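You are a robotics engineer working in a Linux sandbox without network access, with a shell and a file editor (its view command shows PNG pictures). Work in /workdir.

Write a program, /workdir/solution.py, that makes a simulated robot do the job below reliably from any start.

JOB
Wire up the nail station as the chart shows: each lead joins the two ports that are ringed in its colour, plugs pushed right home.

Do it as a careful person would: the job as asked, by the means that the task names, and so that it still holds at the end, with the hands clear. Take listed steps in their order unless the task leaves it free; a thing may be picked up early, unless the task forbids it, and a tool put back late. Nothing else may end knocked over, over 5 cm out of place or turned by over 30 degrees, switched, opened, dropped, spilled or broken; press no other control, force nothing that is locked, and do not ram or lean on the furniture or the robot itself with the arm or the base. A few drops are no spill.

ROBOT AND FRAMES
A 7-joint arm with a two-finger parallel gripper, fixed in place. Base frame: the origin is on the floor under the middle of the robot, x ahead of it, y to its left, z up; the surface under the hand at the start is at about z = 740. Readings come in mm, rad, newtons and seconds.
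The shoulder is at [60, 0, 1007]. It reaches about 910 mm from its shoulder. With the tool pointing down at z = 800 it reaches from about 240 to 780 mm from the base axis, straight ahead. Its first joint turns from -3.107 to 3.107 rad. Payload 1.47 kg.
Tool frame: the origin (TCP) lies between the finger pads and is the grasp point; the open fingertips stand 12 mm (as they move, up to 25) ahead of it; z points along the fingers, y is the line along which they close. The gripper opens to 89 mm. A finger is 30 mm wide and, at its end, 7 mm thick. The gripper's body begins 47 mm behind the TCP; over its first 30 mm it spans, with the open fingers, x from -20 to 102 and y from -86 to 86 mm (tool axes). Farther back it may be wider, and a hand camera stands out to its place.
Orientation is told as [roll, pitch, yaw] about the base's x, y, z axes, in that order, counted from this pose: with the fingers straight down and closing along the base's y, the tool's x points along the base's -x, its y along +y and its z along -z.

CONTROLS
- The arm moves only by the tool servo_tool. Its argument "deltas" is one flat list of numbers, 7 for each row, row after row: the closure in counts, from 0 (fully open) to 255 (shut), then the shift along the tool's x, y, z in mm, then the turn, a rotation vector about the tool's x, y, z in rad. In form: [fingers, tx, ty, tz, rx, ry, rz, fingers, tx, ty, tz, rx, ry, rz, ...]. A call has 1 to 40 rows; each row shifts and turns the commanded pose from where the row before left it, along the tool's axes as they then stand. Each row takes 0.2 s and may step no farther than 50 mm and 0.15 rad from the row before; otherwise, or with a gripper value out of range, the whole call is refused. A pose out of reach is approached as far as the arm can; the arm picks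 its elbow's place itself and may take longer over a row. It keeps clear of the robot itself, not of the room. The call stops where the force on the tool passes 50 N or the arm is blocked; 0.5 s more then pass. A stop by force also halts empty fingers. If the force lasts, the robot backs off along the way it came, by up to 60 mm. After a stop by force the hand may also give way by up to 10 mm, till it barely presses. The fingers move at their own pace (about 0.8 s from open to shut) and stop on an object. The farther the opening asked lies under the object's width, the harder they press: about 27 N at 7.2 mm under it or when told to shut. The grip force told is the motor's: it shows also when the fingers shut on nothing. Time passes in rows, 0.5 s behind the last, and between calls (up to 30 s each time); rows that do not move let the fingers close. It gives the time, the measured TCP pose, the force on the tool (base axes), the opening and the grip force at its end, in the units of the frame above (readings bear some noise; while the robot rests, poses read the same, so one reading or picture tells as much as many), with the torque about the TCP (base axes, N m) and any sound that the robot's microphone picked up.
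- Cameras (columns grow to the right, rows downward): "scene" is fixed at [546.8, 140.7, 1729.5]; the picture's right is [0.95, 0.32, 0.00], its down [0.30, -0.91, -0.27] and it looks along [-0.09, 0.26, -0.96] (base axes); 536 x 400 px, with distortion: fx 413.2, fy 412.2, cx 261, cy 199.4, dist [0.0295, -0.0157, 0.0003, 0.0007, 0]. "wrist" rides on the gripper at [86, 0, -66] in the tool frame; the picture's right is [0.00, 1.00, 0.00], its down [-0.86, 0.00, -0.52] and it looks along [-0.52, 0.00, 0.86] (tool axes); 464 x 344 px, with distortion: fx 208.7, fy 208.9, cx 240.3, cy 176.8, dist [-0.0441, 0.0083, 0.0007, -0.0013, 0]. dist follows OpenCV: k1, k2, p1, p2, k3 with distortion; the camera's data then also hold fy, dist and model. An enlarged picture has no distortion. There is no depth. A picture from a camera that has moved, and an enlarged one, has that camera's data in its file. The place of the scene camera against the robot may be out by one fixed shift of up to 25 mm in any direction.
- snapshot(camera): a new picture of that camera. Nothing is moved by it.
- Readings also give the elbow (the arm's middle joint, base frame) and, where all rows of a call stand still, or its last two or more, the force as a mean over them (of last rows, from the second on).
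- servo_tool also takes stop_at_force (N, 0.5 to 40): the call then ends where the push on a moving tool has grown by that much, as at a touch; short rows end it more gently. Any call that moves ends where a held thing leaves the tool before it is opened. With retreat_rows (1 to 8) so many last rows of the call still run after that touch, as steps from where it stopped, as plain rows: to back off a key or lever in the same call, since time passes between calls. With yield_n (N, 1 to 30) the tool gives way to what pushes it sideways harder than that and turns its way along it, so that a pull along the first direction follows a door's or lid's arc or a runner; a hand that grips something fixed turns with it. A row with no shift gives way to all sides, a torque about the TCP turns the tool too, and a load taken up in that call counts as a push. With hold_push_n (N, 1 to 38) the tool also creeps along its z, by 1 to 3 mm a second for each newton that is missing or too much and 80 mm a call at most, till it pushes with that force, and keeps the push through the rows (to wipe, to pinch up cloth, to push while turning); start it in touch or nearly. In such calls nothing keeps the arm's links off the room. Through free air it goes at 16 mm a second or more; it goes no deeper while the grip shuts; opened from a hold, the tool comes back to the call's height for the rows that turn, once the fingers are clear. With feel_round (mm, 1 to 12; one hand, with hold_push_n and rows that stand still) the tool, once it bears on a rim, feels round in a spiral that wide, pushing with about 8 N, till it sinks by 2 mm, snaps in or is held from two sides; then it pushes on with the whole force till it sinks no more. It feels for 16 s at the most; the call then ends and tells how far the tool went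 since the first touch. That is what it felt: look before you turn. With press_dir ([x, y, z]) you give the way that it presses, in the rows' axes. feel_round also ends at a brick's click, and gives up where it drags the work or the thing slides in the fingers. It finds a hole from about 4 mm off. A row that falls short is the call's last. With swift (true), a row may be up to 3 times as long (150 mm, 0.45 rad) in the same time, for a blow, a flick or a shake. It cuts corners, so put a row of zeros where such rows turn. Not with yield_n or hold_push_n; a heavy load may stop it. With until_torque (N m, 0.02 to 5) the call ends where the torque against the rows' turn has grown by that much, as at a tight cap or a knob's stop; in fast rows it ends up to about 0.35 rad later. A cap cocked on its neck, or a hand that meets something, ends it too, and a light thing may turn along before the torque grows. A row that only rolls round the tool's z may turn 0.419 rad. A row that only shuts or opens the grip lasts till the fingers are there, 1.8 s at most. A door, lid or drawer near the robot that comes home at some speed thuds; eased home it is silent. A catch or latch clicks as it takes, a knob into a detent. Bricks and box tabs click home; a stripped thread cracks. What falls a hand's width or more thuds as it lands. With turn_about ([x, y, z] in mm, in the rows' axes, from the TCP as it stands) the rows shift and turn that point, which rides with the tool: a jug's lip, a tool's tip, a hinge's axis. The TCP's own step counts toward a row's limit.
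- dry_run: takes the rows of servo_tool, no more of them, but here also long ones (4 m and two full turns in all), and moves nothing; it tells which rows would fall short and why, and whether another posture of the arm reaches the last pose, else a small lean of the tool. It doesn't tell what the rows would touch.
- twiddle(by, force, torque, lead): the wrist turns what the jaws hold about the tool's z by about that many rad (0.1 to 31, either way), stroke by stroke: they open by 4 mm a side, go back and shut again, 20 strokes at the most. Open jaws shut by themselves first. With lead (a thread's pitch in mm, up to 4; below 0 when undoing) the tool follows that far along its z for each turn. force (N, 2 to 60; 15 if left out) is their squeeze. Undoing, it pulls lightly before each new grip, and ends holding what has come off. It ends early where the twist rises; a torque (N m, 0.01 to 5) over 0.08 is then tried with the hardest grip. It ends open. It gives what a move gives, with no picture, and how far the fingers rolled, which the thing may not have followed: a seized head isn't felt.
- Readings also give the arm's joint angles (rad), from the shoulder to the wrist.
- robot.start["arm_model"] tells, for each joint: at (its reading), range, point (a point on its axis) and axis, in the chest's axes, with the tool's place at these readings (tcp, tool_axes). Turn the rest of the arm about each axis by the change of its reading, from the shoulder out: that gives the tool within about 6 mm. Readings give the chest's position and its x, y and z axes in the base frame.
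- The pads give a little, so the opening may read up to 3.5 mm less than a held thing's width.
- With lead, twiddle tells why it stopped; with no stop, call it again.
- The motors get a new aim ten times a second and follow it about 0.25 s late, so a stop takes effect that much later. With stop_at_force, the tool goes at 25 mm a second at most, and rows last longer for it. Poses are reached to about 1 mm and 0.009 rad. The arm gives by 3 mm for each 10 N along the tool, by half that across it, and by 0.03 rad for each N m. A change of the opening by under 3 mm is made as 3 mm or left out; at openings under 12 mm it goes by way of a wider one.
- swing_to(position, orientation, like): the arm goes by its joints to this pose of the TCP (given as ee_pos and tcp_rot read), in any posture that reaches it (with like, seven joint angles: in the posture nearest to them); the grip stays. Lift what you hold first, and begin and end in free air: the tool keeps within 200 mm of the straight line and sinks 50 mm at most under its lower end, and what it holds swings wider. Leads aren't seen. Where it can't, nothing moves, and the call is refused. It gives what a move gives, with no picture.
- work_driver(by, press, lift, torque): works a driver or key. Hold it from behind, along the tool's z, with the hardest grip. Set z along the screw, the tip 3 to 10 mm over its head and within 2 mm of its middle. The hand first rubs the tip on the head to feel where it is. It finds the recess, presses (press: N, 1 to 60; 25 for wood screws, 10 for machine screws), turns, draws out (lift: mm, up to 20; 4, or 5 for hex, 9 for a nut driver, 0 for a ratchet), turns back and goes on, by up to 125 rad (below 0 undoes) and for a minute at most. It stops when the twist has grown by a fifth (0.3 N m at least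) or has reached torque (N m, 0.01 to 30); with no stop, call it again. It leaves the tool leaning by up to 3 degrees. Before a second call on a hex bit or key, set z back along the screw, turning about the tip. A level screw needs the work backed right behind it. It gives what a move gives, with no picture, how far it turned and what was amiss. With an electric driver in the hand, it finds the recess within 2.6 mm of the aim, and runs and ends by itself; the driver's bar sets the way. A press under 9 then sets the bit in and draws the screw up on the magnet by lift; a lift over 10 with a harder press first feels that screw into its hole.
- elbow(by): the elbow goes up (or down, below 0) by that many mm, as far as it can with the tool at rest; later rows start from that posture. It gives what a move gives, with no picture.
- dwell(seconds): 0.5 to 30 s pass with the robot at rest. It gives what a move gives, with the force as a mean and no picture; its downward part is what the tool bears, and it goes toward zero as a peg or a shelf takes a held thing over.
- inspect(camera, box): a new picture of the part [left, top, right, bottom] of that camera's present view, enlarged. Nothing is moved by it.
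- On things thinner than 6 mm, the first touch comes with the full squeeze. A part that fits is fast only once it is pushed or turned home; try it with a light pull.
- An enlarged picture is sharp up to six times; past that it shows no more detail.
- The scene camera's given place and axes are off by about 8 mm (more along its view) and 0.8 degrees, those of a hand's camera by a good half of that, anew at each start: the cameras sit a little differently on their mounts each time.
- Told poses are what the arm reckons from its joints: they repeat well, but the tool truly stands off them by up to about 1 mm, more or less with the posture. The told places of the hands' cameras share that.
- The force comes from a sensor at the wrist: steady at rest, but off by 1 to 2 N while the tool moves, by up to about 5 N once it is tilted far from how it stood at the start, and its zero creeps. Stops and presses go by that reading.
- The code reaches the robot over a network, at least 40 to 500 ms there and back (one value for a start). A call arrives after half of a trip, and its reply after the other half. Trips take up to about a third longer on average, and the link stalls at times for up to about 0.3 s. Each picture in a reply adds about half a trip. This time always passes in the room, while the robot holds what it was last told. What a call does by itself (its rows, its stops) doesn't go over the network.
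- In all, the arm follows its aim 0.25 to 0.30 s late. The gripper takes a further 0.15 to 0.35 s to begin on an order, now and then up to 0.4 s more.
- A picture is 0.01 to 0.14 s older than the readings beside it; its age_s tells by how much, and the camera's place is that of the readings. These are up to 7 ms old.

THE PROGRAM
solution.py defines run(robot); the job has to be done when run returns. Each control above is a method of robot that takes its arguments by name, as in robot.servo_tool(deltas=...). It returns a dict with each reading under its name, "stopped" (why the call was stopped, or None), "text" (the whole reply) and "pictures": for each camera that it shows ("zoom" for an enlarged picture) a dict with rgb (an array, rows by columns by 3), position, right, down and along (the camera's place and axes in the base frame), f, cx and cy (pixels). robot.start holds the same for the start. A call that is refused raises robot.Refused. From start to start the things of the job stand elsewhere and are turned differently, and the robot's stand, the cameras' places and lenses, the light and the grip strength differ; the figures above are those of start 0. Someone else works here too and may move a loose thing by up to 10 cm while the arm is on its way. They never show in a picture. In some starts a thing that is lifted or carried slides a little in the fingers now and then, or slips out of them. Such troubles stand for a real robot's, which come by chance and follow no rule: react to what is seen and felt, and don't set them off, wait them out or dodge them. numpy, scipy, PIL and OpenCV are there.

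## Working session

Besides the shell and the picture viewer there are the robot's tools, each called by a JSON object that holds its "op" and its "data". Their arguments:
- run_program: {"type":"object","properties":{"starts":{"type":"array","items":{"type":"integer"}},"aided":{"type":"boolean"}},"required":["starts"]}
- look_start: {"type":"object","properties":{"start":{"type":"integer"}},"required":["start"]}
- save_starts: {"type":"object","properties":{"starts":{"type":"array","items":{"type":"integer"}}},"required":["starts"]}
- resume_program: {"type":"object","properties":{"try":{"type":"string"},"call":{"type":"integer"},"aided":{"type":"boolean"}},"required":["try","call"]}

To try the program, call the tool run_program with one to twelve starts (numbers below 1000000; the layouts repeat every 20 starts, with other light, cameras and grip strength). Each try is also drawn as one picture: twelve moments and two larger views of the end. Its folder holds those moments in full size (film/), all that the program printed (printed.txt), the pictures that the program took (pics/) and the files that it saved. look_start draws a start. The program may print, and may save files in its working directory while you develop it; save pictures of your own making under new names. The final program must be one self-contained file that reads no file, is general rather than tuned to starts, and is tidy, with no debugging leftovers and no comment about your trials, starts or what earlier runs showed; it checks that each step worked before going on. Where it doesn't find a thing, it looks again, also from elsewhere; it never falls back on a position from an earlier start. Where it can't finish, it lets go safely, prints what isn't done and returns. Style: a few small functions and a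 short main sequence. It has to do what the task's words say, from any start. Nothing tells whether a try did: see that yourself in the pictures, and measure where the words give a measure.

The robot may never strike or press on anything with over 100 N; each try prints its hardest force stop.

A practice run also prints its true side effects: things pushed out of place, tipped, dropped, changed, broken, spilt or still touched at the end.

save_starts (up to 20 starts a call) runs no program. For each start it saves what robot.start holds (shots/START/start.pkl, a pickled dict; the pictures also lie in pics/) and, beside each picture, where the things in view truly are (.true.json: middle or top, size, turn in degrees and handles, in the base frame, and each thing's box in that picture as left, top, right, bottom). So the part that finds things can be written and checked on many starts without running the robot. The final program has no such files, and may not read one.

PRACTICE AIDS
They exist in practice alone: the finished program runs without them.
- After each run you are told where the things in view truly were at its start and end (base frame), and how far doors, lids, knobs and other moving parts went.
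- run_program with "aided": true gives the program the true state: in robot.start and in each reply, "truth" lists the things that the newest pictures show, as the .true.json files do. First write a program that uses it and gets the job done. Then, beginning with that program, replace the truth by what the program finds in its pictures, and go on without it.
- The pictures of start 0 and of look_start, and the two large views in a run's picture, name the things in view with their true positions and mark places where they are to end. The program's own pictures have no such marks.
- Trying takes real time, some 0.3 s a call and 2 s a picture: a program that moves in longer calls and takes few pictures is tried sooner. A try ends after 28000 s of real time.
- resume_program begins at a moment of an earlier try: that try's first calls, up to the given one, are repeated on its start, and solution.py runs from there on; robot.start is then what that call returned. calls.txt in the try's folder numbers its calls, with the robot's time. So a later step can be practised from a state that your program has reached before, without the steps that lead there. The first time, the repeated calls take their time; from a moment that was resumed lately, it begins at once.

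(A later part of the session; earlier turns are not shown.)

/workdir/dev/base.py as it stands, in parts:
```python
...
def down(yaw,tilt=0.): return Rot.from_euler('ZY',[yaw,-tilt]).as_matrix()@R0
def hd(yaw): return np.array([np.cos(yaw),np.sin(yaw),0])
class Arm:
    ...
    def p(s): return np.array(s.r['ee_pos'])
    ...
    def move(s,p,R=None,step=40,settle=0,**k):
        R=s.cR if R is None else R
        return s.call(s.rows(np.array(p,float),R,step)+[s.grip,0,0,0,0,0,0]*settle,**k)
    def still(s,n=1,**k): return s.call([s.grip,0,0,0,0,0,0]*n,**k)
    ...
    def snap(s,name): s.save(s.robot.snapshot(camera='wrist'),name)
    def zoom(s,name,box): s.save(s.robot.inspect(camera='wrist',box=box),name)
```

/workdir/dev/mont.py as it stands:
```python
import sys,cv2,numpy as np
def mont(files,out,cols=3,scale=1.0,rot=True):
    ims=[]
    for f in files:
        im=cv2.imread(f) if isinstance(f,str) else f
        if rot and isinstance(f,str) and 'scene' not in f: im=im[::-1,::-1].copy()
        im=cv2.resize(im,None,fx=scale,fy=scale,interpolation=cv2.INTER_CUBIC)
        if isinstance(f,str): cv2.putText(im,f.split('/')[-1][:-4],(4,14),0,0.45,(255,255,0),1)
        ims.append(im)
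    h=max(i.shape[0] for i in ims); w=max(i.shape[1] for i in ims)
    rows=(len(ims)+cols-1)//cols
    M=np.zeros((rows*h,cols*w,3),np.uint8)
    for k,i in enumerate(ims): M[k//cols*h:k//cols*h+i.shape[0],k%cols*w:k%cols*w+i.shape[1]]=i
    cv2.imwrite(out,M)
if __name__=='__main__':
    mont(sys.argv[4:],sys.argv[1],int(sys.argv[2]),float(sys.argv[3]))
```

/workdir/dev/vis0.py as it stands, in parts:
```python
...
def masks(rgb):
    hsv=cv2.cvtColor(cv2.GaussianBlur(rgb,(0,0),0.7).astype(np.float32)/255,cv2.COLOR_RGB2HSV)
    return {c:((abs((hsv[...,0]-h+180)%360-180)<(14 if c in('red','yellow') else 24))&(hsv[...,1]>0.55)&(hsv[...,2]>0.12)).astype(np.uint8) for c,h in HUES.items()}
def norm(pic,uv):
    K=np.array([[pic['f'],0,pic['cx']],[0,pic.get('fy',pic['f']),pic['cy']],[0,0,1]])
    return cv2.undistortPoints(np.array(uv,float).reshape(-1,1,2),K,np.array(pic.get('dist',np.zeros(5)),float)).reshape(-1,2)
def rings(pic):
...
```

```bash
cd /workdir; cat dev/base.py > solution.py; cat >> solution.py <<'EOF'
def run(robot):
    a=Arm(robot)
    y=np.radians(82)
    r=robot.swing_to(position=[440,424,900],orientation=[0,0,y],like=[0.77,0.4,0,1.7,0,1.3,2.5])
    print(r['text'].replace('\n',' | ')); a.r=r; a.cp=np.array([440,424,900.]); a.cR=down(y)
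    a.grip=190
    a.move([410,410,790],down(y),settle=2)
    a.move([410,410,772],down(y),settle=2)
    a.move([410,410,755],step=2,stop_at_force=3)
    a.still(3); z=a.p[2]
    a.move([410,410,z+25],settle=1)
    c=np.array([440,428,0])-4*hd(y)
    a.move(c+[0,0,z+25],settle=2); a.snap('g0')
    a.move(c+[0,0,z+3],step=10,settle=2); a.snap('g1')
    a.grip=255; a.still(1); a.still(2); a.snap('g2')
    a.move(c+[0,0,z+3+21],step=10,settle=2); a.zoom('g3',[180,170,300,290])
    y=np.radians(45.3); P=np.array([514.3,478.5,z+3+20.5])
    a.move(P-45*hd(y),down(y),step=15,settle=3); a.snap('g4'); a.zoom('g5',[180,170,300,290])
    a.move(P-32*hd(y),step=5,settle=3); a.zoom('g6',[200,210,280,290])
    for d in (28,26,24,22,20,18,17,16,15,14):
        a.move(P-d*hd(y),step=2,settle=2)
        if np.linalg.norm(a.r['force'])>35: break
    a.zoom('g7',[200,210,280,290])
EOF
```

```text
(no output)
```

{"op": "run_program", "data": {"starts": [0]}}

```text
start 0: the program ran to its end; ended at 44 s after 31 calls; force stops 0; side effects: ns red lead a is still touched; picture: runs/004_start0/film.png
truly, at the start (base frame, mm): purple lead middle [122.0, 513.0, 742.0]; purple plug middle [176.0, 611.0, 746.0], turned -49.0 degrees; purple plug middle [227.0, 552.0, 746.0], turned -49.0 degrees; green lead middle [290.0, 440.0, 743.0]; green plug middle [316.0, 549.0, 746.0], turned -34.0 degrees; green plug middle [381.0, 505.0, 746.0], turned -34.0 degrees; red lead middle [448.0, 322.0, 743.0]; red plug middle [440.0, 428.0, 746.0], turned -8.0 degrees; red plug middle [517.0, 418.0, 746.0], turned -8.0 degrees; blue lead middle [476.0, 203.0, 743.0]; blue plug middle [518.0, 309.0, 746.0], turned -41.0 degrees; blue plug middle [577.0, 258.0, 746.0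], turned -41.0 degrees; yellow lead middle [532.0, 91.0, 742.0]; yellow plug middle [609.0, 176.0, 746.0], turned -62.0 degrees; yellow plug middle [645.0, 107.0, 746.0], turned -62.0 degrees
truly, at the end (base frame, mm): purple lead middle [122.0, 513.0, 742.0]; purple plug middle [176.0, 611.0, 746.0], turned -49.0 degrees; purple plug middle [227.0, 552.0, 746.0], turned -49.0 degrees; green lead middle [290.0, 440.0, 743.0]; green plug middle [316.0, 549.0, 746.0], turned -34.0 degrees; green plug middle [381.0, 505.0, 746.0], turned -34.0 degrees; red lead middle [449.0, 366.0, 748.0]; red plug middle [505.0, 467.0, 766.0], turned -45.0 degrees; red plug middle [517.0, 418.0, 746.0], turned -8.0 degrees; blue lead middle [476.0, 203.0, 743.0]; blue plug middle [518.0, 309.0, 746.0], turned -41.0 degrees; blue plug middle [577.0, 258.0, 746.0], turned -41.0 degrees; yellow lead middle [532.0, 91.0, 742.0]; yellow plug middle [609.0, 176.0, 746.0], turned -62.0 degrees; yellow plug middle [645.0, 107.0, 746.0], turned -62.0 degrees; wiring chart middle [778.0, 617.0, 873.0], turned -30.0 degrees
  -0.5 11.7] [-0.004  0.001 -0.003] F [-0.1, -0.6, 1.2] w 21.9 0.1 stopped in row 5: the force on the tool changed by as much as was asked; the commanded pose now lies on the row's line, as far along as the tool got {'stopped in row 5': "the force on the tool changed by as much as was asked; the commanded pose now lies on the row's line, as far along as the tool got"}
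t12.8  p [409.8, 410.5, 766.7] err [-0.2  1.   0. ] [ 0.002  0.002 -0.   ] F [0.07, -0.47, 0.57] w 21.9 0.2  
t14.0  p [409.7, 410.9, 791.4] err [-0.3  0.9 -0.3] [ 0.002  0.002 -0.   ] F [0.0, -0.3, 0.2] w 21.9 0.0  
t15.4  p [439.0, 424.5, 791.1] err [-0.4  0.5 -0.6] [ 0.002  0.002 -0.   ] F [0.2, 0.15, 0.1] w 21.9 0.0  
t17.6  p [439.3, 424.4, 769.6] err [-0.1  0.4 -0.1] [ 0.002  0.002 -0.   ] F [0.05, -0.1, 0.19] w 21.9 0.0  
t19.4  p [439.3, 424.4, 769.7] err [-0.1  0.4  0. ] [ 0.002  0.002 -0.   ] F [-0.03, -0.2, 0.21] w 13.3 26.8  
t20.6  p [439.3, 424.4, 769.7] err [-0.1  0.4  0. ] [ 0.002  0.002 -0.   ] F [-0.03, -0.25, 0.2] w 13.3 26.4  
t22.8  p [439.1, 424.6, 790.5] err [-0.3  0.6 -0.2] [ 0.002  0.002 -0.   ] F [0.11, -0.31, -0.2] w 13.3 26.6  
t25.5  p [482.4, 447.1, 790.4] err [-0.2  0.6  0.2] [ 0.004 -0.004  0.005] F [0.07, -0.38, -0.03] w 12.8 27.0  
t28.2  p [490.7, 456.2, 790.1] err [-1.1  0.4 -0.1] [ 0.004 -0.004  0.005] F [0.03, -0.42, 0.01] w 12.8 26.4  
t30.4  p [494.6, 458.2, 789.1] err [-0.  -0.4 -1.1] [-0.001 -0.004  0.001] F [0.12, -2.45, -0.66] w 12.8 26.6  
t31.9  p [495.1, 458.7, 789.1] err [-0.9 -1.3 -1.1] [-0.003 -0.003  0.003] F [-1.15, -3.9, -0.14] w 12.8 27.0  
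t33.3  p [495.9, 459.4, 789.2] err [-1.5 -2.  -1. ] [-0.004 -0.001  0.001] F [-3.17, -6.23, 1.49] w 12.8 27.0  
t34.9  p [496.6, 460.3, 789.3] err [-2.2 -2.6 -0.9] [-0.004  0.001  0.001] F [-4.86, -7.38, 2.18] w 12.8 27.3  
t36.3  p [497.1, 460.5, 789.2] err [-3.1 -3.8 -1. ] [-0.008  0.002  0.002] F [-6.84, -9.8, 3.21] w 12.8 27.2  
t37.9  p [498.0, 461.3, 789.7] err [-3.6 -4.4 -0.5] [-0.01   0.01  -0.002] F [-9.6, -11.72, 4.35] w 12.8 27.0  
t39.3  p [498.4, 461.7, 789.7] err [-3.9 -4.7 -0.5] [-0.011  0.011 -0.002] F [-11.12, -12.87, 4.92] w 12.8 27.0  
t40.6  p [499.8, 463.3, 789.4] err [-3.2 -3.8 -0.8] [-0.008  0.008 -0.002] F [-8.17, -9.78, 3.22] w 12.8 26.8  {'heard': 'snap'}
t42.0  p [500.8, 464.3, 789.4] err [-2.9 -3.5 -0.8] [-0.008  0.008 -0.002] F [-8.12, -10.38, 3.88] w 12.8 27.0  
t43.4  p [500.8, 464.3, 789.3] err [-3.7 -4.2 -0.9] [-0.008  0.008 -0.002] F [-8.22, -10.37, 3.91] w 12.8 27.0
```

```bash
cd /workdir; cat runs/004*/printed.txt | cut -c1-330 | head -14; ls runs/004*/pics;  python3 dev/mont.py v/a.png 4 1.0 $(ls runs/004*/pics/*.png | tail -n +3)
```

```text
t: 6.4 | ee_pos: [439.5, 423.9, 900.1] | tcp_rot: [-0.002, -0.002, 1.428] | force: [0.1, -0.1, 0.3] | wrist_torque: [0.03, 0.03, -0.01] | width: 88.7 | grasp_force: 0.0 | joint angles: [1.035, 0.396, -0.225, 1.728, 0.099, 1.026, 2.489] | elbow: [152.0, 132.0, 1258.1] | chest position: [0.1, -0.0, 1007.0] | chest axes: [[1.0, 0.0
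t8.2  p [409.6, 410.3, 789.9] err [-0.4  0.3 -0.1] [-0.002  0.002 -0.003] F [0.44, -0.13, -0.18] w 21.9 0.1  
t9.6  p [410.0, 409.9, 772.2] err [ 0.  -0.1  0.2] [-0.002  0.002 -0.003] F [0.11, -0.03, 0.02] w 21.9 0.0  
t11.4 {'stop_at_force': 3} p [410.0, 409.5, 766.7] err [ 0.  -0.5 11.7] [-0.004  0.001 -0.003] F [-0.1, -0.6, 1.2] w 21.9 0.1 stopped in row 5: the force on the tool changed by as much as was asked; the commanded pose now lies on the row's line, as far along as the tool got {'stopped in row 5': "the force on the tool changed by 
t12.8  p [409.8, 410.5, 766.7] err [-0.2  1.   0. ] [ 0.002  0.002 -0.   ] F [0.07, -0.47, 0.57] w 21.9 0.2  
t14.0  p [409.7, 410.9, 791.4] err [-0.3  0.9 -0.3] [ 0.002  0.002 -0.   ] F [0.0, -0.3, 0.2] w 21.9 0.0  
t15.4  p [439.0, 424.5, 791.1] err [-0.4  0.5 -0.6] [ 0.002  0.002 -0.   ] F [0.2, 0.15, 0.1] w 21.9 0.0  
t17.6  p [439.3, 424.4, 769.6] err [-0.1  0.4 -0.1] [ 0.002  0.002 -0.   ] F [0.05, -0.1, 0.19] w 21.9 0.0  
t19.4  p [439.3, 424.4, 769.7] err [-0.1  0.4  0. ] [ 0.002  0.002 -0.   ] F [-0.03, -0.2, 0.21] w 13.3 26.8  
t20.6  p [439.3, 424.4, 769.7] err [-0.1  0.4  0. ] [ 0.002  0.002 -0.   ] F [-0.03, -0.25, 0.2] w 13.3 26.4  
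t22.8  p [439.1, 424.6, 790.5] err [-0.3  0.6 -0.2] [ 0.002  0.002 -0.   ] F [0.11, -0.31, -0.2] w 13.3 26.6  
t25.5  p [482.4, 447.1, 790.4] err [-0.2  0.6  0.2] [ 0.004 -0.004  0.005] F [0.07, -0.38, -0.03] w 12.8 27.0  
t28.2  p [490.7, 456.2, 790.1] err [-1.1  0.4 -0.1] [ 0.004 -0.004  0.005] F [0.03, -0.42, 0.01] w 12.8 26.4  
t30.4  p [494.6, 458.2, 789.1] err [-0.  -0.4 -1.1] [-0.001 -0.004  0.001] F [0.12, -2.45, -0.66] w 12.8 26.6  
000_scene.json
000_scene.png
000_wrist.json
000_wrist.png
010_wrist.json
010_wrist.png
012_wrist.json
012_wrist.png
016_wrist.json
016_wrist.png
018_zoom.json
018_zoom.png
021_wrist.json
021_wrist.png
022_zoom.json
022_zoom.png
025_zoom.json
025_zoom.png
038_zoom.json
038_zoom.png
```

View /workdir/v/a.png

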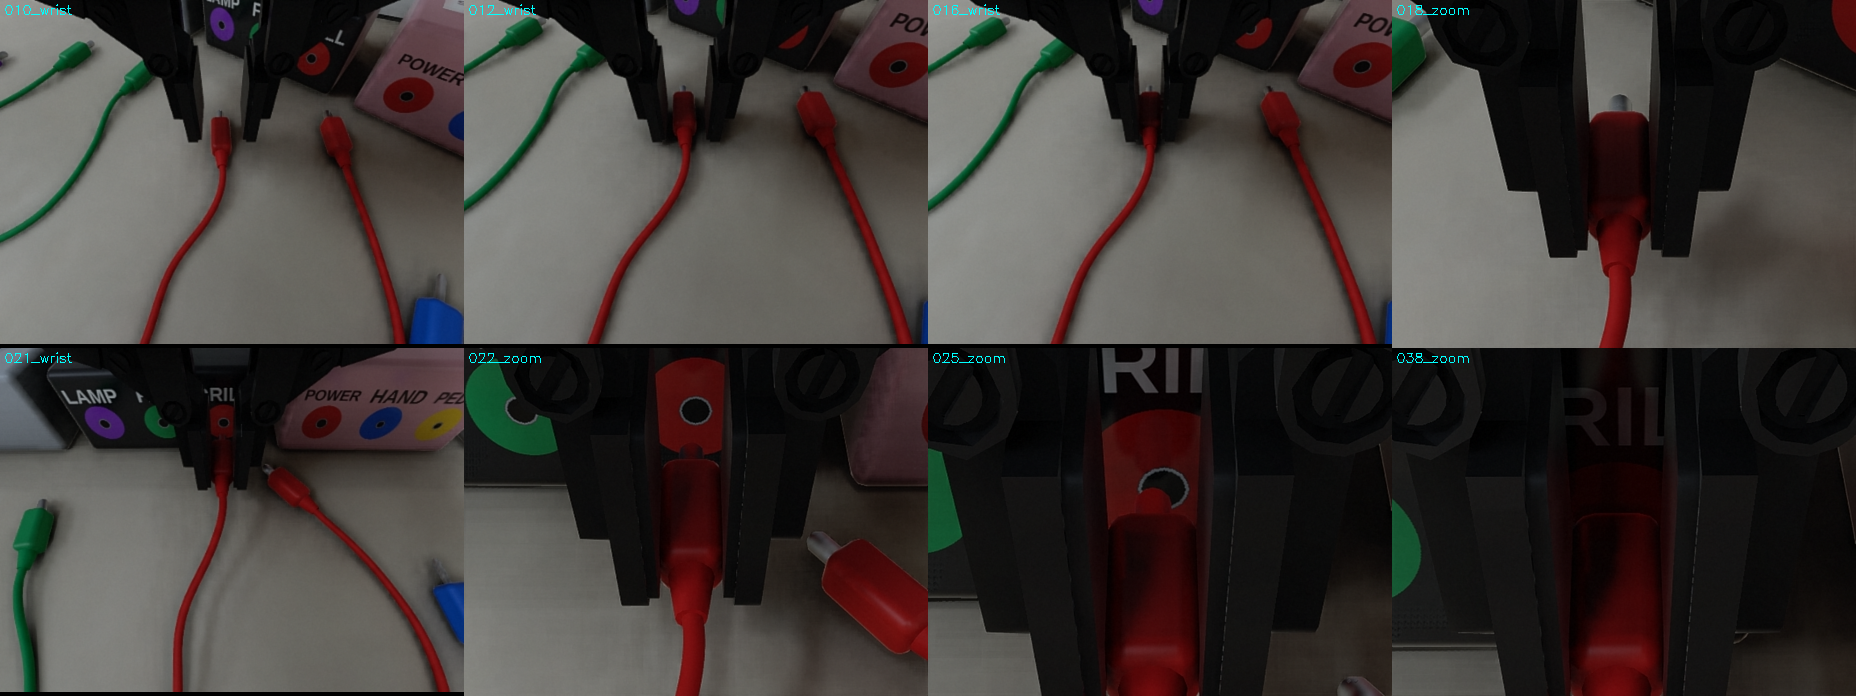

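```bash
cd /workdir; cat runs/004*/calls.txt | sed -n 15,21p; cat dev/base.py > solution.py; cat >> solution.py <<'EOF'
def run(robot):
    a=Arm(robot,255); a.quiet=True
    y=np.radians(45.3); f=hd(y); l=hd(y+np.pi/2); up=np.array([0,0,1.])
    P=np.array([514.3,478.5,789.6])-1.0*l
    a.cp=P+1.0*l+0.6*up-45*f; a.cR=down(y)
    def rel(): d=a.p-P; return np.round([d@f,d@l,d[2]],1)
    def F(): d=np.array(a.r.get('mean force',a.r['force'])); return np.round([d@f,d@l,d[2]],1)
    for dl,dz in ((0,0),(1,0),(2,0),(3,0),(-1,0),(-2,0),(-3,0),(0,1),(0,2),(0,3),(0,-1),(0,-2),(0,-3),(0,0)):
        Q=P+dl*l+dz*up
        a.move(Q-36*f,step=10,settle=2); p0=rel()
        a.move(Q-24*f,step=2,settle=2); p1=rel(); f1=F()
        a.move(Q-21*f,step=2,settle=2)
        print(dl,dz,'start',p0,'mid',p1,f1,'end',rel(),F(),a.r.get('heard'))
        a.move(Q-36*f,step=3)
    a.zoom('g7',[180,170,300,290])
EOF
```

```text
15 23.0 s inspect
16 25.5 s servo_tool
17 25.8 s snapshot
18 26.2 s inspect
19 28.2 s servo_tool
20 28.5 s inspect
21 30.4 s servo_tool
```

{"op": "resume_program", "data": {"try": "004_start0", "call": 16}}

```text
start 0: the program ran to its end; ended at 126 s after 57 calls; force stops 0; side effects: ns red lead a is still touched; picture: runs/005_start0/film.png
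truly, at the start (base frame, mm): purple lead middle [122.0, 513.0, 742.0]; purple plug middle [176.0, 611.0, 746.0], turned -49.0 degrees; purple plug middle [227.0, 552.0, 746.0], turned -49.0 degrees; green lead middle [290.0, 440.0, 743.0]; green plug middle [316.0, 549.0, 746.0], turned -34.0 degrees; green plug middle [381.0, 505.0, 746.0], turned -34.0 degrees; red lead middle [448.0, 322.0, 743.0]; red plug middle [440.0, 428.0, 746.0], turned -8.0 degrees; red plug middle [517.0, 418.0, 746.0], turned -8.0 degrees; blue lead middle [476.0, 203.0, 743.0]; blue plug middle [518.0, 309.0, 746.0], turned -41.0 degrees; blue plug middle [577.0, 258.0, 746.0], turned -41.0 degrees; yellow lead middle [532.0, 91.0, 742.0]; yellow plug middle [609.0, 176.0, 746.0], turned -62.0 degrees; yellow plug middle [645.0, 107.0, 746.0], turned -62.0 degrees
truly, at the end (base frame, mm): purple lead middle [122.0, 513.0, 742.0]; purple plug middle [176.0, 611.0, 746.0], turned -49.0 degrees; purple plug middle [227.0, 552.0, 746.0], turned -49.0 degrees; green lead middle [290.0, 440.0, 743.0]; green plug middle [381.0, 505.0, 746.0], turned -34.0 degrees; red lead middle [437.0, 364.0, 748.0]; red plug middle [494.0, 455.0, 766.0], turned -45.0 degrees; red plug middle [517.0, 419.0, 746.0], turned -17.0 degrees; blue lead middle [476.0, 203.0, 743.0]; blue plug middle [518.0, 309.0, 746.0], turned -41.0 degrees; blue plug middle [577.0, 258.0, 746.0], turned -41.0 degrees; yellow lead middle [532.0, 91.0, 742.0]; yellow plug middle [609.0, 176.0, 746.0], turned -62.0 degrees; yellow plug middle [645.0, 107.0, 746.0], turned -62.0 degrees; wiring chart middle [778.0, 617.0, 873.0], turned -30.0 degrees
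0 0 start [-36.3   1.   -0.5] mid [-26.5   0.5  -0.4] [-6.2 -0.6  1.7] end [-25.    0.5  -0.3] [-10.9  -0.8   3.3] None
1 0 start [-35.6   1.5   0. ] mid [-26.4   0.6  -0.6] [-6.7 -1.3  1.9] end [-25.    0.6  -0.2] [-10.8  -1.1   4.2] None
2 0 start [-35.7   2.5  -0.3] mid [-26.6   0.7  -0.6] [-6.9 -2.3  2.1] end [-24.9   0.7  -0.2] [-11.9  -1.9   4.6] None
3 0 start [-36.    4.1   0.1] mid [-29.    4.1  -1.2] [-12.2   0.3   3.5] end [-28.8   4.   -1.6] [-17.8   0.2   5.3] None
-1 0 start [-35.8  -0.4  -0.1] mid [-26.4   0.3  -0.4] [-6.3  0.4  1.5] end [-25.1   0.2  -0.2] [-10.5   0.6   3. ] None
-2 0 start [-35.9  -0.7   0. ] mid [-26.4   0.3  -0.3] [-7.   1.5  2.8] end [-24.9   0.1  -0.2] [-10.4   1.7   4.2] None
-3 0 start [-36.4  -2.4  -0.2] mid [-26.2   0.1  -0.4] [-6.8  1.8  2.8] end [-24.8   0.3  -0.2] [-11.    2.1   4.5] None
0 1 start [-35.6   0.5   0.6] mid [-26.2   0.4   0.2] [-6.1 -0.5  1.6] end [-25.    0.5   0.4] [-9.3 -0.7  2.8] None
0 2 start [-36.1   1.3   1.9] mid [-26.2   0.5   1.4] [-6.1 -0.4  1.4] end [-24.8   0.5   1.5] [-9.5 -0.7  2.7] None
0 3 start [-35.9   0.7   2.8] mid [-26.3   0.7   2.1] [-5.4 -0.5  1.1] end [-24.9   0.3   2.3] [-10.9  -0.7   3.1] None
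0 -1 start [-35.8   0.8  -0.8] mid [-28.1   0.7  -0.2] [-11.9   0.2   5.3] end [-27.9   0.7   0. ] [-20.   -0.1   9.3] None
0 -2 start [-35.9   0.8  -1.4] mid [-28.5   0.9  -3.7] [-10.1  -0.    2.5] end [-28.2   0.9  -3.5] [-17.9   0.4   5. ] None
0 -3 start [-35.7   0.8  -3.3] mid [-28.4   0.8  -4.7] [-10.    0.1   1.9] end [-28.1   0.8  -4.5] [-18.7  -0.2   5.2] None
0 0 start [-35.8   0.8   0.2] mid [-25.7   0.4   1.7] [-7.2 -0.9  4.5] end [-24.3   0.4   1.7] [-11.6  -0.2   7.1] None
```

```bash
cd /workdir; cat > dev/p1_core.py <<'EOF'
"""Wire up the nail station: each lead goes into the two ports that are ringed in its colour.

Lengths are in mm, angles in rad, forces in N, all in the robot's base frame.
"""
from dataclasses import dataclass

import cv2
import numpy as np
from scipy.optimize import least_squares
from scipy.spatial.transform import Rotation

TABLE_Z = 740.0
PORT_Z = TABLE_Z + 28.0
RING_RADIUS = 14.0
TRAVEL_Z = TABLE_Z + 135.0
UP = np.array([0.0, 0.0, 1.0])
TOOL_DOWN = np.diag([-1.0, 1.0, -1.0])

# Hue range in degrees and least saturation of each colour, with the table balanced to grey.
COLOURS = {
    "purple": (255, 305, 0.40),
    "green": (115, 178, 0.40),
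    "red": (-18, 13, 0.55),
    "blue": (198, 242, 0.45),
    "yellow": (37, 68, 0.45),
}


class Trouble(Exception):
    """A step did not work out."""


def heading(yaw):
    return np.array([np.cos(yaw), np.sin(yaw), 0.0])


def leftward(yaw):
    return heading(yaw + np.pi / 2)


def bearing(vector):
    return np.arctan2(vector[1], vector[0])


def wrap(angle):
    return (angle + np.pi) % (2 * np.pi) - np.pi


def at_height(point, z):
    return np.array([point[0], point[1], z])


def tool_axes(yaw, lean=0.0):
    """Fingers down with the hand camera behind them, their tips leaning forward by lean."""
    return Rotation.from_euler("ZY", [yaw, -lean]).as_matrix() @ TOOL_DOWN


# ---------------------------------------------------------------- pictures

def colour_masks(rgb):
    image = cv2.GaussianBlur(rgb.astype(np.float32) / 255, (0, 0), 0.6)
    hsv = cv2.cvtColor(image, cv2.COLOR_RGB2HSV)
    pale = image[(hsv[..., 1] < 0.35) & (hsv[..., 2] > 0.25) & (hsv[..., 2] < 0.97)]
    if len(pale) > 500:
        cast = np.median(pale / pale.mean(axis=1, keepdims=True), axis=0)
        hsv = cv2.cvtColor(image / cast, cv2.COLOR_RGB2HSV)
    hue, saturation, value = cv2.split(hsv)
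    return {name: (((hue - low) % 360 < high - low) & (saturation > least)
                   & (saturation * value > 0.06)).astype(np.uint8)
            for name, (low, high, least) in COLOURS.items()}


class View:
    """A picture with its camera; mount is the camera's offset and turn from its told pose."""

    def __init__(self, picture, mount=np.zeros(6)):
        self.rgb = np.ascontiguousarray(picture["rgb"])
        self.masks = colour_masks(self.rgb)
        self.matrix = np.array([[picture["f"], 0, picture["cx"]],
                                [0, picture.get("fy", picture["f"]), picture["cy"]], [0, 0, 1]])
        self.dist = np.array(picture.get("dist", np.zeros(5)), float)
        self.told_origin = np.array(picture["position"], float)
        self.told_axes = np.column_stack([picture["right"], picture["down"], picture["along"]])
        self.remount(mount)

    def remount(self, mount):
        self.origin = self.told_origin + self.told_axes @ mount[:3]
        self.axes = self.told_axes @ Rotation.from_rotvec(mount[3:]).as_matrix()

    def rays(self, pixels):
        flat = cv2.undistortPoints(np.array(pixels, float).reshape(-1, 1, 2), self.matrix, self.dist)
        return np.column_stack([flat[:, 0], np.ones(len(flat))]) @ self.axes.T

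    def on_plane(self, pixels, point, normal=UP):
        rays = self.rays(pixels)
        return self.origin + rays * ((point - self.origin) @ normal / (rays @ normal))[:, None]

    def project(self, points):
        local = (np.reshape(points, (-1, 3)) - self.origin) @ self.axes
        x, y = (local[:, :2] / np.maximum(local[:, 2:], 1e-3)).T.clip(-2, 2)
        k1, k2, p1, p2, k3 = self.dist
        r2 = x * x + y * y
        gain = 1 + r2 * (k1 + r2 * (k2 + r2 * k3))
        bent = np.column_stack([x * gain + 2 * p1 * x * y + p2 * (r2 + 2 * x * x),
                                y * gain + 2 * p2 * x * y + p1 * (r2 + 2 * y * y)])
        return bent * self.matrix.diagonal()[:2] + self.matrix[:2, 2]


# ---------------------------------------------------------------- the arm

class Arm:
    """Moves the tool to poses in the base frame and keeps track of the commanded pose."""

    def __init__(self, robot):
        self.robot = robot
        self.state = robot.start
        self.aim, self.aim_axes = self.position, self.axes
        self.closure = 0
        self.mount = np.zeros(6)

    @property
    def position(self):
        return np.array(self.state["ee_pos"], float)

    @property
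    def axes(self):
        return Rotation.from_euler("xyz", self.state["tcp_rot"]).as_matrix() @ TOOL_DOWN

    @property
    def force(self):
        return np.array(self.state.get("mean force", self.state["force"]), float)

    def look(self, box=None):
        if box is None:
            return View(self.robot.snapshot(camera="wrist")["pictures"]["wrist"], self.mount)
        return View(self.robot.inspect(camera="wrist", box=box)["pictures"]["zoom"], self.mount)

    def move(self, goal, axes=None, step=35.0, guard=None, rest=1):
        """Goes straight to a pose; False if a force, or guard newtons more of it, ended the way."""
        start, start_axes = self.aim, self.aim_axes
        shift = goal - start
        turn = Rotation.from_matrix(start_axes.T @ (start_axes if axes is None else axes)).as_rotvec()
        count = int(np.clip(np.ceil(max(np.linalg.norm(shift) / step, np.linalg.norm(turn) / 0.13)), 1, 38))
        rows = []
        for i in range(count):
            now = start_axes @ Rotation.from_rotvec(turn * i / count).as_matrix()
            rows.append([self.closure, *(now.T @ shift / count), *(turn / count)])
        rows += [[self.closure, 0, 0, 0, 0, 0, 0]] * rest
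        options = {"stop_at_force": guard} if guard else {}
        self.state = self.robot.servo_tool(deltas=np.ravel(rows).tolist(), **options)
        done = 1.0
        if self.state["stopped"]:
            done = (self.position - start) @ shift / max(shift @ shift, 1e-6)
        self.aim = start + done * shift
        self.aim_axes = start_axes @ Rotation.from_rotvec(turn * np.clip(done, 0, 1)).as_matrix()
        if np.linalg.norm(self.force) < 2:
            self.recalibrate_aim()
        return not self.state["stopped"]

    def recalibrate_aim(self):
        """An unloaded tool stands at the commanded pose, give or take the joints' friction."""
        miss = self.position - self.aim
        twist = Rotation.from_matrix(self.axes @ self.aim_axes.T).as_rotvec()
        share = 1.0 if np.linalg.norm(miss) > 3 or np.linalg.norm(twist) > 0.03 else 0.25
        self.aim = self.aim + share * miss
        self.aim_axes = Rotation.from_rotvec(share * twist).as_matrix() @ self.aim_axes

    def roll(self, angle):
        count = int(np.ceil(abs(angle) / 0.4))
        rows = [self.closure, 0, 0, 0, 0, 0, float(angle / count)] * count
        self.state = self.robot.servo_tool(deltas=rows)
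        self.aim_axes = self.aim_axes @ Rotation.from_rotvec([0, 0, angle]).as_matrix()

    def travel(self, goal, yaw, lean=0.0, later=None):
        """Takes the empty hand over everything to a pose.

        With the hand facing away from the base the last joint stands at one end of its range or
        the other. It is wound to the end that suits this pose and a later (position, yaw) best.
        """
        level = max(goal[2], TRAVEL_Z)
        if self.position[2] < TRAVEL_Z - 5:
            self.move(at_height(self.aim, TRAVEL_Z), rest=0)
        shoulder = np.array(self.robot.start["chest position"]) + self.robot.start["arm_model"]["point"][1]
        skews = [wrap(turn - bearing(place - shoulder)) for place, turn in [(goal, yaw), later or (goal, yaw)]]
        wanted = np.pi * np.sign(sum(skews) or 1) - skews[0]
        here = bearing(-self.aim_axes[:, 0])
        wrist = self.state["joint angles"][6]
        skew = wrap(here - bearing(self.aim - shoulder))
        present = min((np.pi - skew, -np.pi - skew), key=lambda angle: abs(angle - wrist))
        if abs(wanted - present) > 2.5:
            self.move(self.aim, tool_axes(here), rest=0)
            self.roll(np.clip(wanted, -2.7, 2.7) - self.state["joint angles"][6])
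            self.state = self.robot.elbow(by=300)
        self.move(at_height(goal, level), tool_axes(yaw, lean), rest=2 * int(level == goal[2]))
        if level > goal[2]:
            self.move(goal, rest=2)


# ---------------------------------------------------------------- the ports

@dataclass(eq=False)
class Port:
    colour: str
    centre: np.ndarray
    yaw: float
    sightings: list
    filled: bool = False


def ring_edge(view, ellipse):
    """Points where the ring's colour is half way to that of the face around it."""
    (x, y), (width, height), angle = ellipse
    around = np.linspace(0, 2 * np.pi, 32, endpoint=False)
    turn = Rotation.from_euler("z", angle, degrees=True).as_matrix()[:2, :2]
    spokes = np.column_stack([width / 2 * np.cos(around), height / 2 * np.sin(around)]) @ turn.T
    lengths = np.linalg.norm(spokes, axis=1, keepdims=True)
    offsets = np.linspace(-2.5, 2.5, 21)
    points = [x, y] + spokes[:, None] * (1 + offsets / lengths)[..., None]
    profile = cv2.remap(view.rgb.astype(np.float32), points.astype(np.float32), None, cv2.INTER_LINEAR)
    inside, outside = np.median(profile[:, 0], axis=0), np.median(profile[:, -1], axis=0)
    share = np.clip((profile - outside) @ (inside - outside) / np.sum((inside - outside) ** 2), 0, 1)
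    edge = offsets[0] + (share[:, 1:] + share[:, :-1]).mean(axis=1) / 2 * np.ptp(offsets)
    return [x, y] + spokes * (1 + edge[:, None] / lengths)


def rings_in(view):
    """Colour, centre and edge pixels of every whole ring of a port's size with a hole in it."""
    for colour, mask in view.masks.items():
        for contour in cv2.findContours(mask, cv2.RETR_EXTERNAL, cv2.CHAIN_APPROX_NONE)[0]:
            left, top, width, height = cv2.boundingRect(contour)
            cut_off = min(left, top, mask.shape[1] - left - width, mask.shape[0] - top - height) < 3
            if cut_off or cv2.contourArea(contour) < 60:
                continue
            ellipse = cv2.fitEllipse(contour)
            (x, y), (short, long), _ = ellipse
            oval = abs(cv2.contourArea(contour) / (np.pi * short * long / 4) - 1) < 0.05
            if not oval or short < 0.35 * long or mask[round(y), round(x)]:
                continue
            edge = ring_edge(view, ellipse)
            centre = view.on_plane([(x, y)], PORT_Z * UP)[0]
            rays = view.rays(edge)
            rays /= np.linalg.norm(rays, axis=1, keepdims=True)
            radius = np.linalg.norm(rays - rays.mean(axis=0), axis=1).max() * np.linalg.norm(centre - view.origin)
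            if abs(radius / RING_RADIUS - 1) < 0.2:
                yield colour, centre, edge


def note_rings(view, ports):
    for colour, centre, edge in rings_in(view):
        same = [port for port in ports if port.colour == colour and np.linalg.norm(port.centre - centre) < 30]
        if not same:
            same = [Port(colour, centre, bearing(centre), [])]
            ports += same
        same[0].sightings.append((view, edge))


def row_of(ports):
    """The middle of the row of ports and the yaw that faces it."""
    centres = np.array([port.centre for port in ports])
    middle = centres.mean(axis=0)
    normal = np.linalg.svd(centres[:, :2] - middle[:2])[2][1]
    return middle, bearing(normal * np.sign(normal @ middle[:2]))


def adjust(ports):
    """Fits the ports' poses and the camera's mount to all sightings; gives the mount."""
    row_yaw = row_of(ports)[1]
    views = list({id(view): view for port in ports for view, _ in port.sightings}.values())

    def misfit(values):
        mount, poses = values[:6], values[6:].reshape(-1, 4)
        for view in views:
            view.remount(mount)
        parts = [mount[:3] / 4, mount[3:] / 0.008, (poses[:, 2] - PORT_Z) / 1.0, (poses[:, 3] - row_yaw) / 0.03]
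        for port, pose in zip(ports, poses):
            for view, edge in port.sightings:
                points = view.on_plane(edge, pose[:3], heading(pose[3]))
                parts.append(np.linalg.norm(points - pose[:3], axis=1) - RING_RADIUS)
        return np.concatenate(parts)

    guess = np.concatenate([np.zeros(6)] + [[*port.centre, row_yaw] for port in ports])
    fit = least_squares(misfit, guess, loss="soft_l1", x_scale="jac", max_nfev=30)
    for port, pose in zip(ports, fit.x[6:].reshape(-1, 4)):
        port.centre, port.yaw = pose[:3], pose[3]
    print("adjust rms", np.sqrt(np.mean(fit.fun ** 2)).round(3), "mount", fit.x[:6].round(4))
    return fit.x[:6]


def work_bearing(robot):
    """The direction from the base in which the scene camera sees coloured things on the table."""
    view = View(robot.start["pictures"]["scene"])
    bearings = []
    for colour in ("purple", "green", "blue"):
        pixels = np.argwhere(view.masks[colour])[:, ::-1]
        if len(pixels):
            points = view.on_plane(pixels, TABLE_Z * UP)[:, :2]
            near = points[np.linalg.norm(points, axis=1) < 850]
            if len(near) > 10:
                bearings.append(bearing(np.median(near, axis=0)))
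    return np.mean([min(bearings), max(bearings)]) if bearings else bearing(robot.start["ee_pos"])


def look_at_row(arm, point, yaw, ports):
    arm.travel(at_height(point - 60 * heading(yaw), TRAVEL_Z), yaw, lean=0.25)
    note_rings(arm.look(), ports)


def survey(arm):
    """Finds two ports of each colour, and calibrates the hand camera on their rings."""
    ports, ahead = [], work_bearing(arm.robot)
    for side in (0.0, -0.35, 0.35, -0.7, 0.7, -1.1, 1.1):
        arm.travel(at_height(520 * heading(ahead + side), TRAVEL_Z + 50), ahead + side, lean=0.3)
        note_rings(arm.look(), ports)
        if len({port.colour for port in ports}) == len(COLOURS):
            break
    if len(ports) < 3:
        raise Trouble("the ports were not found")
    middle, yaw = row_of(ports)
    for along, skew in ((200, -0.4), (220, 0.3), (20, -0.4), (-20, 0.4), (-200, 0.45), (-220, -0.15),
                        (300, 0), (100, 0), (-100, 0), (-300, 0.2), (380, 0), (-380, 0.2)):
        sure = [port for port in ports if len(port.sightings) >= 3]
        if all(sum(port.colour == colour for port in sure) >= 2 for colour in COLOURS):
            break
        look_at_row(arm, middle + along * leftward(yaw), yaw + skew, ports)
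    ports.sort(key=lambda port: -len(port.sightings))
    ports = [port for colour in COLOURS for port in [p for p in ports if p.colour == colour][:2]]
    arm.mount = adjust(ports)
    return ports
EOF
cat dev/p1_core.py > solution.py; cat >> solution.py <<'EOF'

def run(robot):
    import time
    t0=time.time()
    arm=Arm(robot)
    print('bearing',np.degrees(work_bearing(robot)))
    ports=survey(arm)
    m,y=row_of(ports)
    print('row',m.round(1),np.degrees(y).round(1),'t',arm.state['t'],time.time()-t0)
    ports.sort(key=lambda p:-(p.centre@leftward(y)))
    for p in ports:
        d=p.centre-m
        goal=at_height(p.centre-15*heading(p.yaw),790)
        rv=Rotation.from_matrix(arm.aim_axes.T@tool_axes(p.yaw)).as_rotvec()
        r=robot.dry_run(deltas=[0,*map(float,arm.aim_axes.T@(goal-arm.aim)),*map(float,rv)]) if p is ports[-1] or p is ports[0] else {'text':''}
        print(p.colour,len(p.sightings),'u %.1f v %.1f z %.1f yaw %.1f r %.0f'%(-d@leftward(y),d@heading(y),p.centre[2],np.degrees(p.yaw-y),np.linalg.norm(p.centre[:2]-[60,0])),r['text'])
EOF
```

```text
(no output)
```

{"op": "run_program", "data": {"starts": [0,15]}}

```text
start 0: the program crashed; ended at 47 s after 20 calls; force stops 0; side effects: none; picture: runs/006_start0/film.png
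truly, at the start (base frame, mm): purple lead middle [122.0, 513.0, 742.0]; purple plug middle [176.0, 611.0, 746.0], turned -49.0 degrees; purple plug middle [227.0, 552.0, 746.0], turned -49.0 degrees; green lead middle [290.0, 440.0, 743.0]; green plug middle [316.0, 549.0, 746.0], turned -34.0 degrees; green plug middle [381.0, 505.0, 746.0], turned -34.0 degrees; red lead middle [448.0, 322.0, 743.0]; red plug middle [440.0, 428.0, 746.0], turned -8.0 degrees; red plug middle [517.0, 418.0, 746.0], turned -8.0 degrees; blue lead middle [476.0, 203.0, 743.0]; blue plug middle [518.0, 309.0, 746.0], turned -41.0 degrees; blue plug middle [577.0, 258.0, 746.0], turned -41.0 degrees; yellow lead middle [532.0, 91.0, 742.0]; yellow plug middle [609.0, 176.0, 746.0], turned -62.0 degrees; yellow plug middle [645.0, 107.0, 746.0], turned -62.0 degrees
truly, at the end (base frame, mm): purple lead middle [122.0, 513.0, 742.0]; purple plug middle [176.0, 611.0, 746.0], turned -49.0 degrees; purple plug middle [227.0, 552.0, 746.0], turned -49.0 degrees; green lead middle [290.0, 440.0, 743.0]; green plug middle [316.0, 549.0, 746.0], turned -34.0 degrees; green plug middle [381.0, 505.0, 746.0], turned -34.0 degrees; red lead middle [448.0, 322.0, 743.0]; red plug middle [440.0, 428.0, 746.0], turned -8.0 degrees; red plug middle [517.0, 418.0, 746.0], turned -8.0 degrees; blue lead middle [476.0, 203.0, 743.0]; blue plug middle [518.0, 309.0, 746.0], turned -41.0 degrees; blue plug middle [577.0, 258.0, 746.0], turned -41.0 degrees; yellow lead middle [532.0, 91.0, 742.0]; yellow plug middle [609.0, 176.0, 746.0], turned -62.0 degrees; yellow plug middle [645.0, 107.0, 746.0], turned -62.0 degrees
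bearing 46.31261170709869
Traceback (most recent call last):
  File "solution.py", line 335, in run
    ports=survey(arm)
  File "solution.py", line 317, in survey
    raise Trouble("the ports were not found")
<run_path>.Trouble: the ports were not found

start 15: the program crashed; ended at 42 s after 20 calls; force stops 0; side effects: none; picture: runs/006_start15/film.png
truly, at the start (base frame, mm): purple lead middle [165.0, 588.0, 743.0]; purple plug middle [202.0, 694.0, 746.0], turned -40.0 degrees; purple plug middle [262.0, 644.0, 746.0], turned -40.0 degrees; green lead middle [247.0, 417.0, 743.0]; green plug middle [267.0, 527.0, 746.0], turned -31.0 degrees; green plug middle [334.0, 487.0, 746.0], turned -31.0 degrees; red lead middle [389.0, 392.0, 743.0]; red plug middle [445.0, 489.0, 746.0], turned -51.0 degrees; red plug middle [495.0, 429.0, 746.0], turned -51.0 degrees; blue lead middle [553.0, 266.0, 743.0]; blue plug middle [603.0, 369.0, 746.0], turned -46.0 degrees; blue plug middle [657.0, 313.0, 746.0], turned -46.0 degrees; yellow lead middle [674.0, 107.0, 743.0]; yellow plug middle [678.0, 221.0, 746.0], turned -22.0 degrees; yellow plug middle [750.0, 192.0, 746.0], turned -22.0 degrees
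truly, at the end (base frame, mm): purple lead middle [165.0, 588.0, 743.0]; purple plug middle [202.0, 694.0, 746.0], turned -40.0 degrees; purple plug middle [262.0, 644.0, 746.0], turned -40.0 degrees; green lead middle [247.0, 417.0, 743.0]; green plug middle [267.0, 527.0, 746.0], turned -31.0 degrees; green plug middle [334.0, 487.0, 746.0], turned -31.0 degrees; red lead middle [389.0, 392.0, 743.0]; red plug middle [445.0, 489.0, 746.0], turned -51.0 degrees; red plug middle [495.0, 429.0, 746.0], turned -51.0 degrees; blue lead middle [553.0, 266.0, 743.0]; blue plug middle [603.0, 369.0, 746.0], turned -46.0 degrees; blue plug middle [657.0, 313.0, 746.0], turned -46.0 degrees; yellow lead middle [674.0, 107.0, 743.0]; yellow plug middle [678.0, 221.0, 746.0], turned -22.0 degrees; yellow plug middle [750.0, 192.0, 746.0], turned -22.0 degrees
bearing 49.593027643117566
Traceback (most recent call last):
  File "solution.py", line 335, in run
    ports=survey(arm)
  File "solution.py", line 317, in survey
    raise Trouble("the ports were not found")
<run_path>.Trouble: the ports were not found
```

```bash
cd /workdir; ls runs/006_start0/pics; cat runs/006_start0/calls.txt | tr '\n' ';'; python3 dev/mont.py v/a.png 4 1.0 $(ls runs/006_start0/pics/*.png | tail -n +3)
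```

```text
000_scene.json
000_scene.png
000_wrist.json
000_wrist.png
002_wrist.json
002_wrist.png
005_wrist.json
005_wrist.png
007_wrist.json
007_wrist.png
010_wrist.json
010_wrist.png
013_wrist.json
013_wrist.png
020_wrist.json
020_wrist.png
027_wrist.json
027_wrist.png
1 2.5 s servo_tool;2 2.9 s snapshot;3 5.4 s servo_tool;4 5.7 s snapshot;5 9.2 s servo_tool;6 9.5 s snapshot;7 13.8 s servo_tool;8 14.1 s snapshot;9 19.4 s servo_tool;10 19.6 s snapshot;11 21.2 s servo_tool;12 25.1 s servo_tool;13 26.2 s elbow;14 32.2 s servo_tool;15 32.5 s snapshot;16 35.6 s servo_tool;17 39.1 s servo_tool;18 40.2 s elbow;19 46.4 s servo_tool;20 46.7 s snapshot;
```

View /workdir/v/a.png

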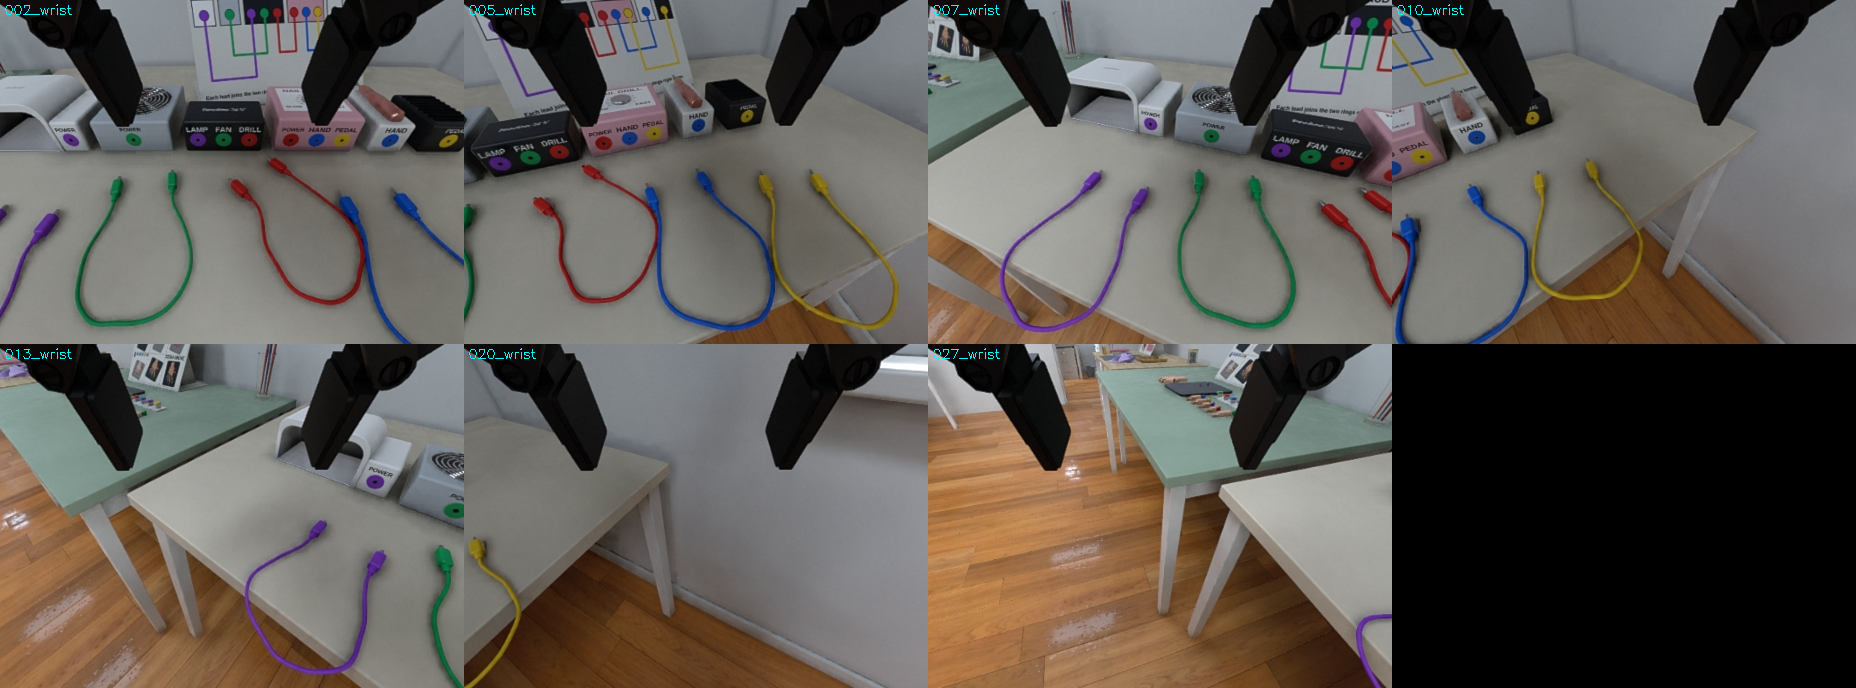

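```bash
cd /workdir; python3 - <<'EOF'
s=open('dev/p1_core.py').read()
s=s.replace("""            if not oval or short < 0.35 * long or mask[round(y), round(x)]:
                continue
""","""            if not oval or short < 0.35 * long or not has_hole(view, (x, y), contour):
                continue
""")
s=s.replace('''def rings_in(view):''','''def has_hole(view, centre, contour):
    value = view.rgb.max(axis=2)
    column, row = np.round(centre).astype(int)
    halfway = np.round((contour[:, 0] * 2 + centre) / 3).astype(int)
    return value[row - 1:row + 2, column - 1:column + 2].min() < 0.8 * np.median(value[halfway[:, 1], halfway[:, 0]])


def rings_in(view):''')
s=s.replace("(0.0, -0.35, 0.35, -0.7, 0.7, -1.1, 1.1)","(0.0, -0.3, 0.3, -0.6, 0.6)")
open('dev/p1_core.py','w').write(s)
EOF
cat > dev/off.py <<'EOF'
import json,glob,cv2,numpy as np,sys,os
def load(f):
    p=json.load(open(f[:-4]+'.json')); p['rgb']=cv2.imread(f)[:,:,::-1].copy(); return p
def pics(run,kind='*'): return sorted(f for f in glob.glob(f'/workdir/runs/{run}/pics/*_{kind}.png') if not os.path.basename(f).startswith('000'))
BGR={'purple':(255,0,200),'green':(0,255,0),'red':(0,0,255),'blue':(255,100,0),'yellow':(0,255,255)}
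def maskim(v):
    im=(v.rgb[:,:,::-1]*0.5).astype(np.uint8)
    for c,m in v.masks.items(): im[m>0]=BGR[c]
    return im
EOF
cd dev; python3 - <<'EOF'
from off import *
from p1_core import *
from mont import mont
ims=[]
for run in ('006_start0','006_start15'):
  for f in pics(run)[:4]:
    v=View(load(f)); r=list(rings_in(v))
    print(f[-13:],[(c[0],*p[:2].round().astype(int).tolist()) for c,p,e in r])
    ims.append(maskim(v)[::-1,::-1].copy())
mont(ims,'../v/a.png',4)
EOF
```

```text
002_wrist.png [('p', 301, 686), ('p', 455, 537), ('g', 379, 611), ('g', 486, 508), ('r', 515, 478), ('r', 564, 430), ('b', 595, 401), ('b', 685, 314), ('y', 625, 371), ('y', 757, 243)]
005_wrist.png [('p', 454, 532), ('g', 484, 504), ('r', 562, 428), ('r', 513, 474), ('b', 681, 314), ('b', 592, 399), ('y', 754, 243), ('y', 622, 371)]
007_wrist.png [('p', 302, 691), ('p', 458, 538), ('g', 380, 614), ('g', 488, 508), ('r', 518, 479)]
010_wrist.png [('b', 677, 311), ('y', 750, 242), ('y', 620, 367)]
002_wrist.png [('p', 270, 722), ('p', 424, 569), ('g', 347, 645), ('g', 455, 540), ('r', 485, 511), ('r', 533, 462), ('b', 565, 432), ('b', 653, 344), ('y', 594, 402)]
005_wrist.png [('p', 422, 567), ('g', 451, 538), ('r', 530, 461), ('r', 481, 508), ('b', 648, 344), ('b', 559, 431), ('y', 720, 273), ('y', 590, 402)]
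007_wrist.png [('p', 272, 726), ('p', 428, 572), ('g', 350, 648), ('g', 459, 542), ('r', 489, 512)]
010_wrist.png [('b', 644, 343), ('y', 716, 273), ('y', 587, 400)]
```

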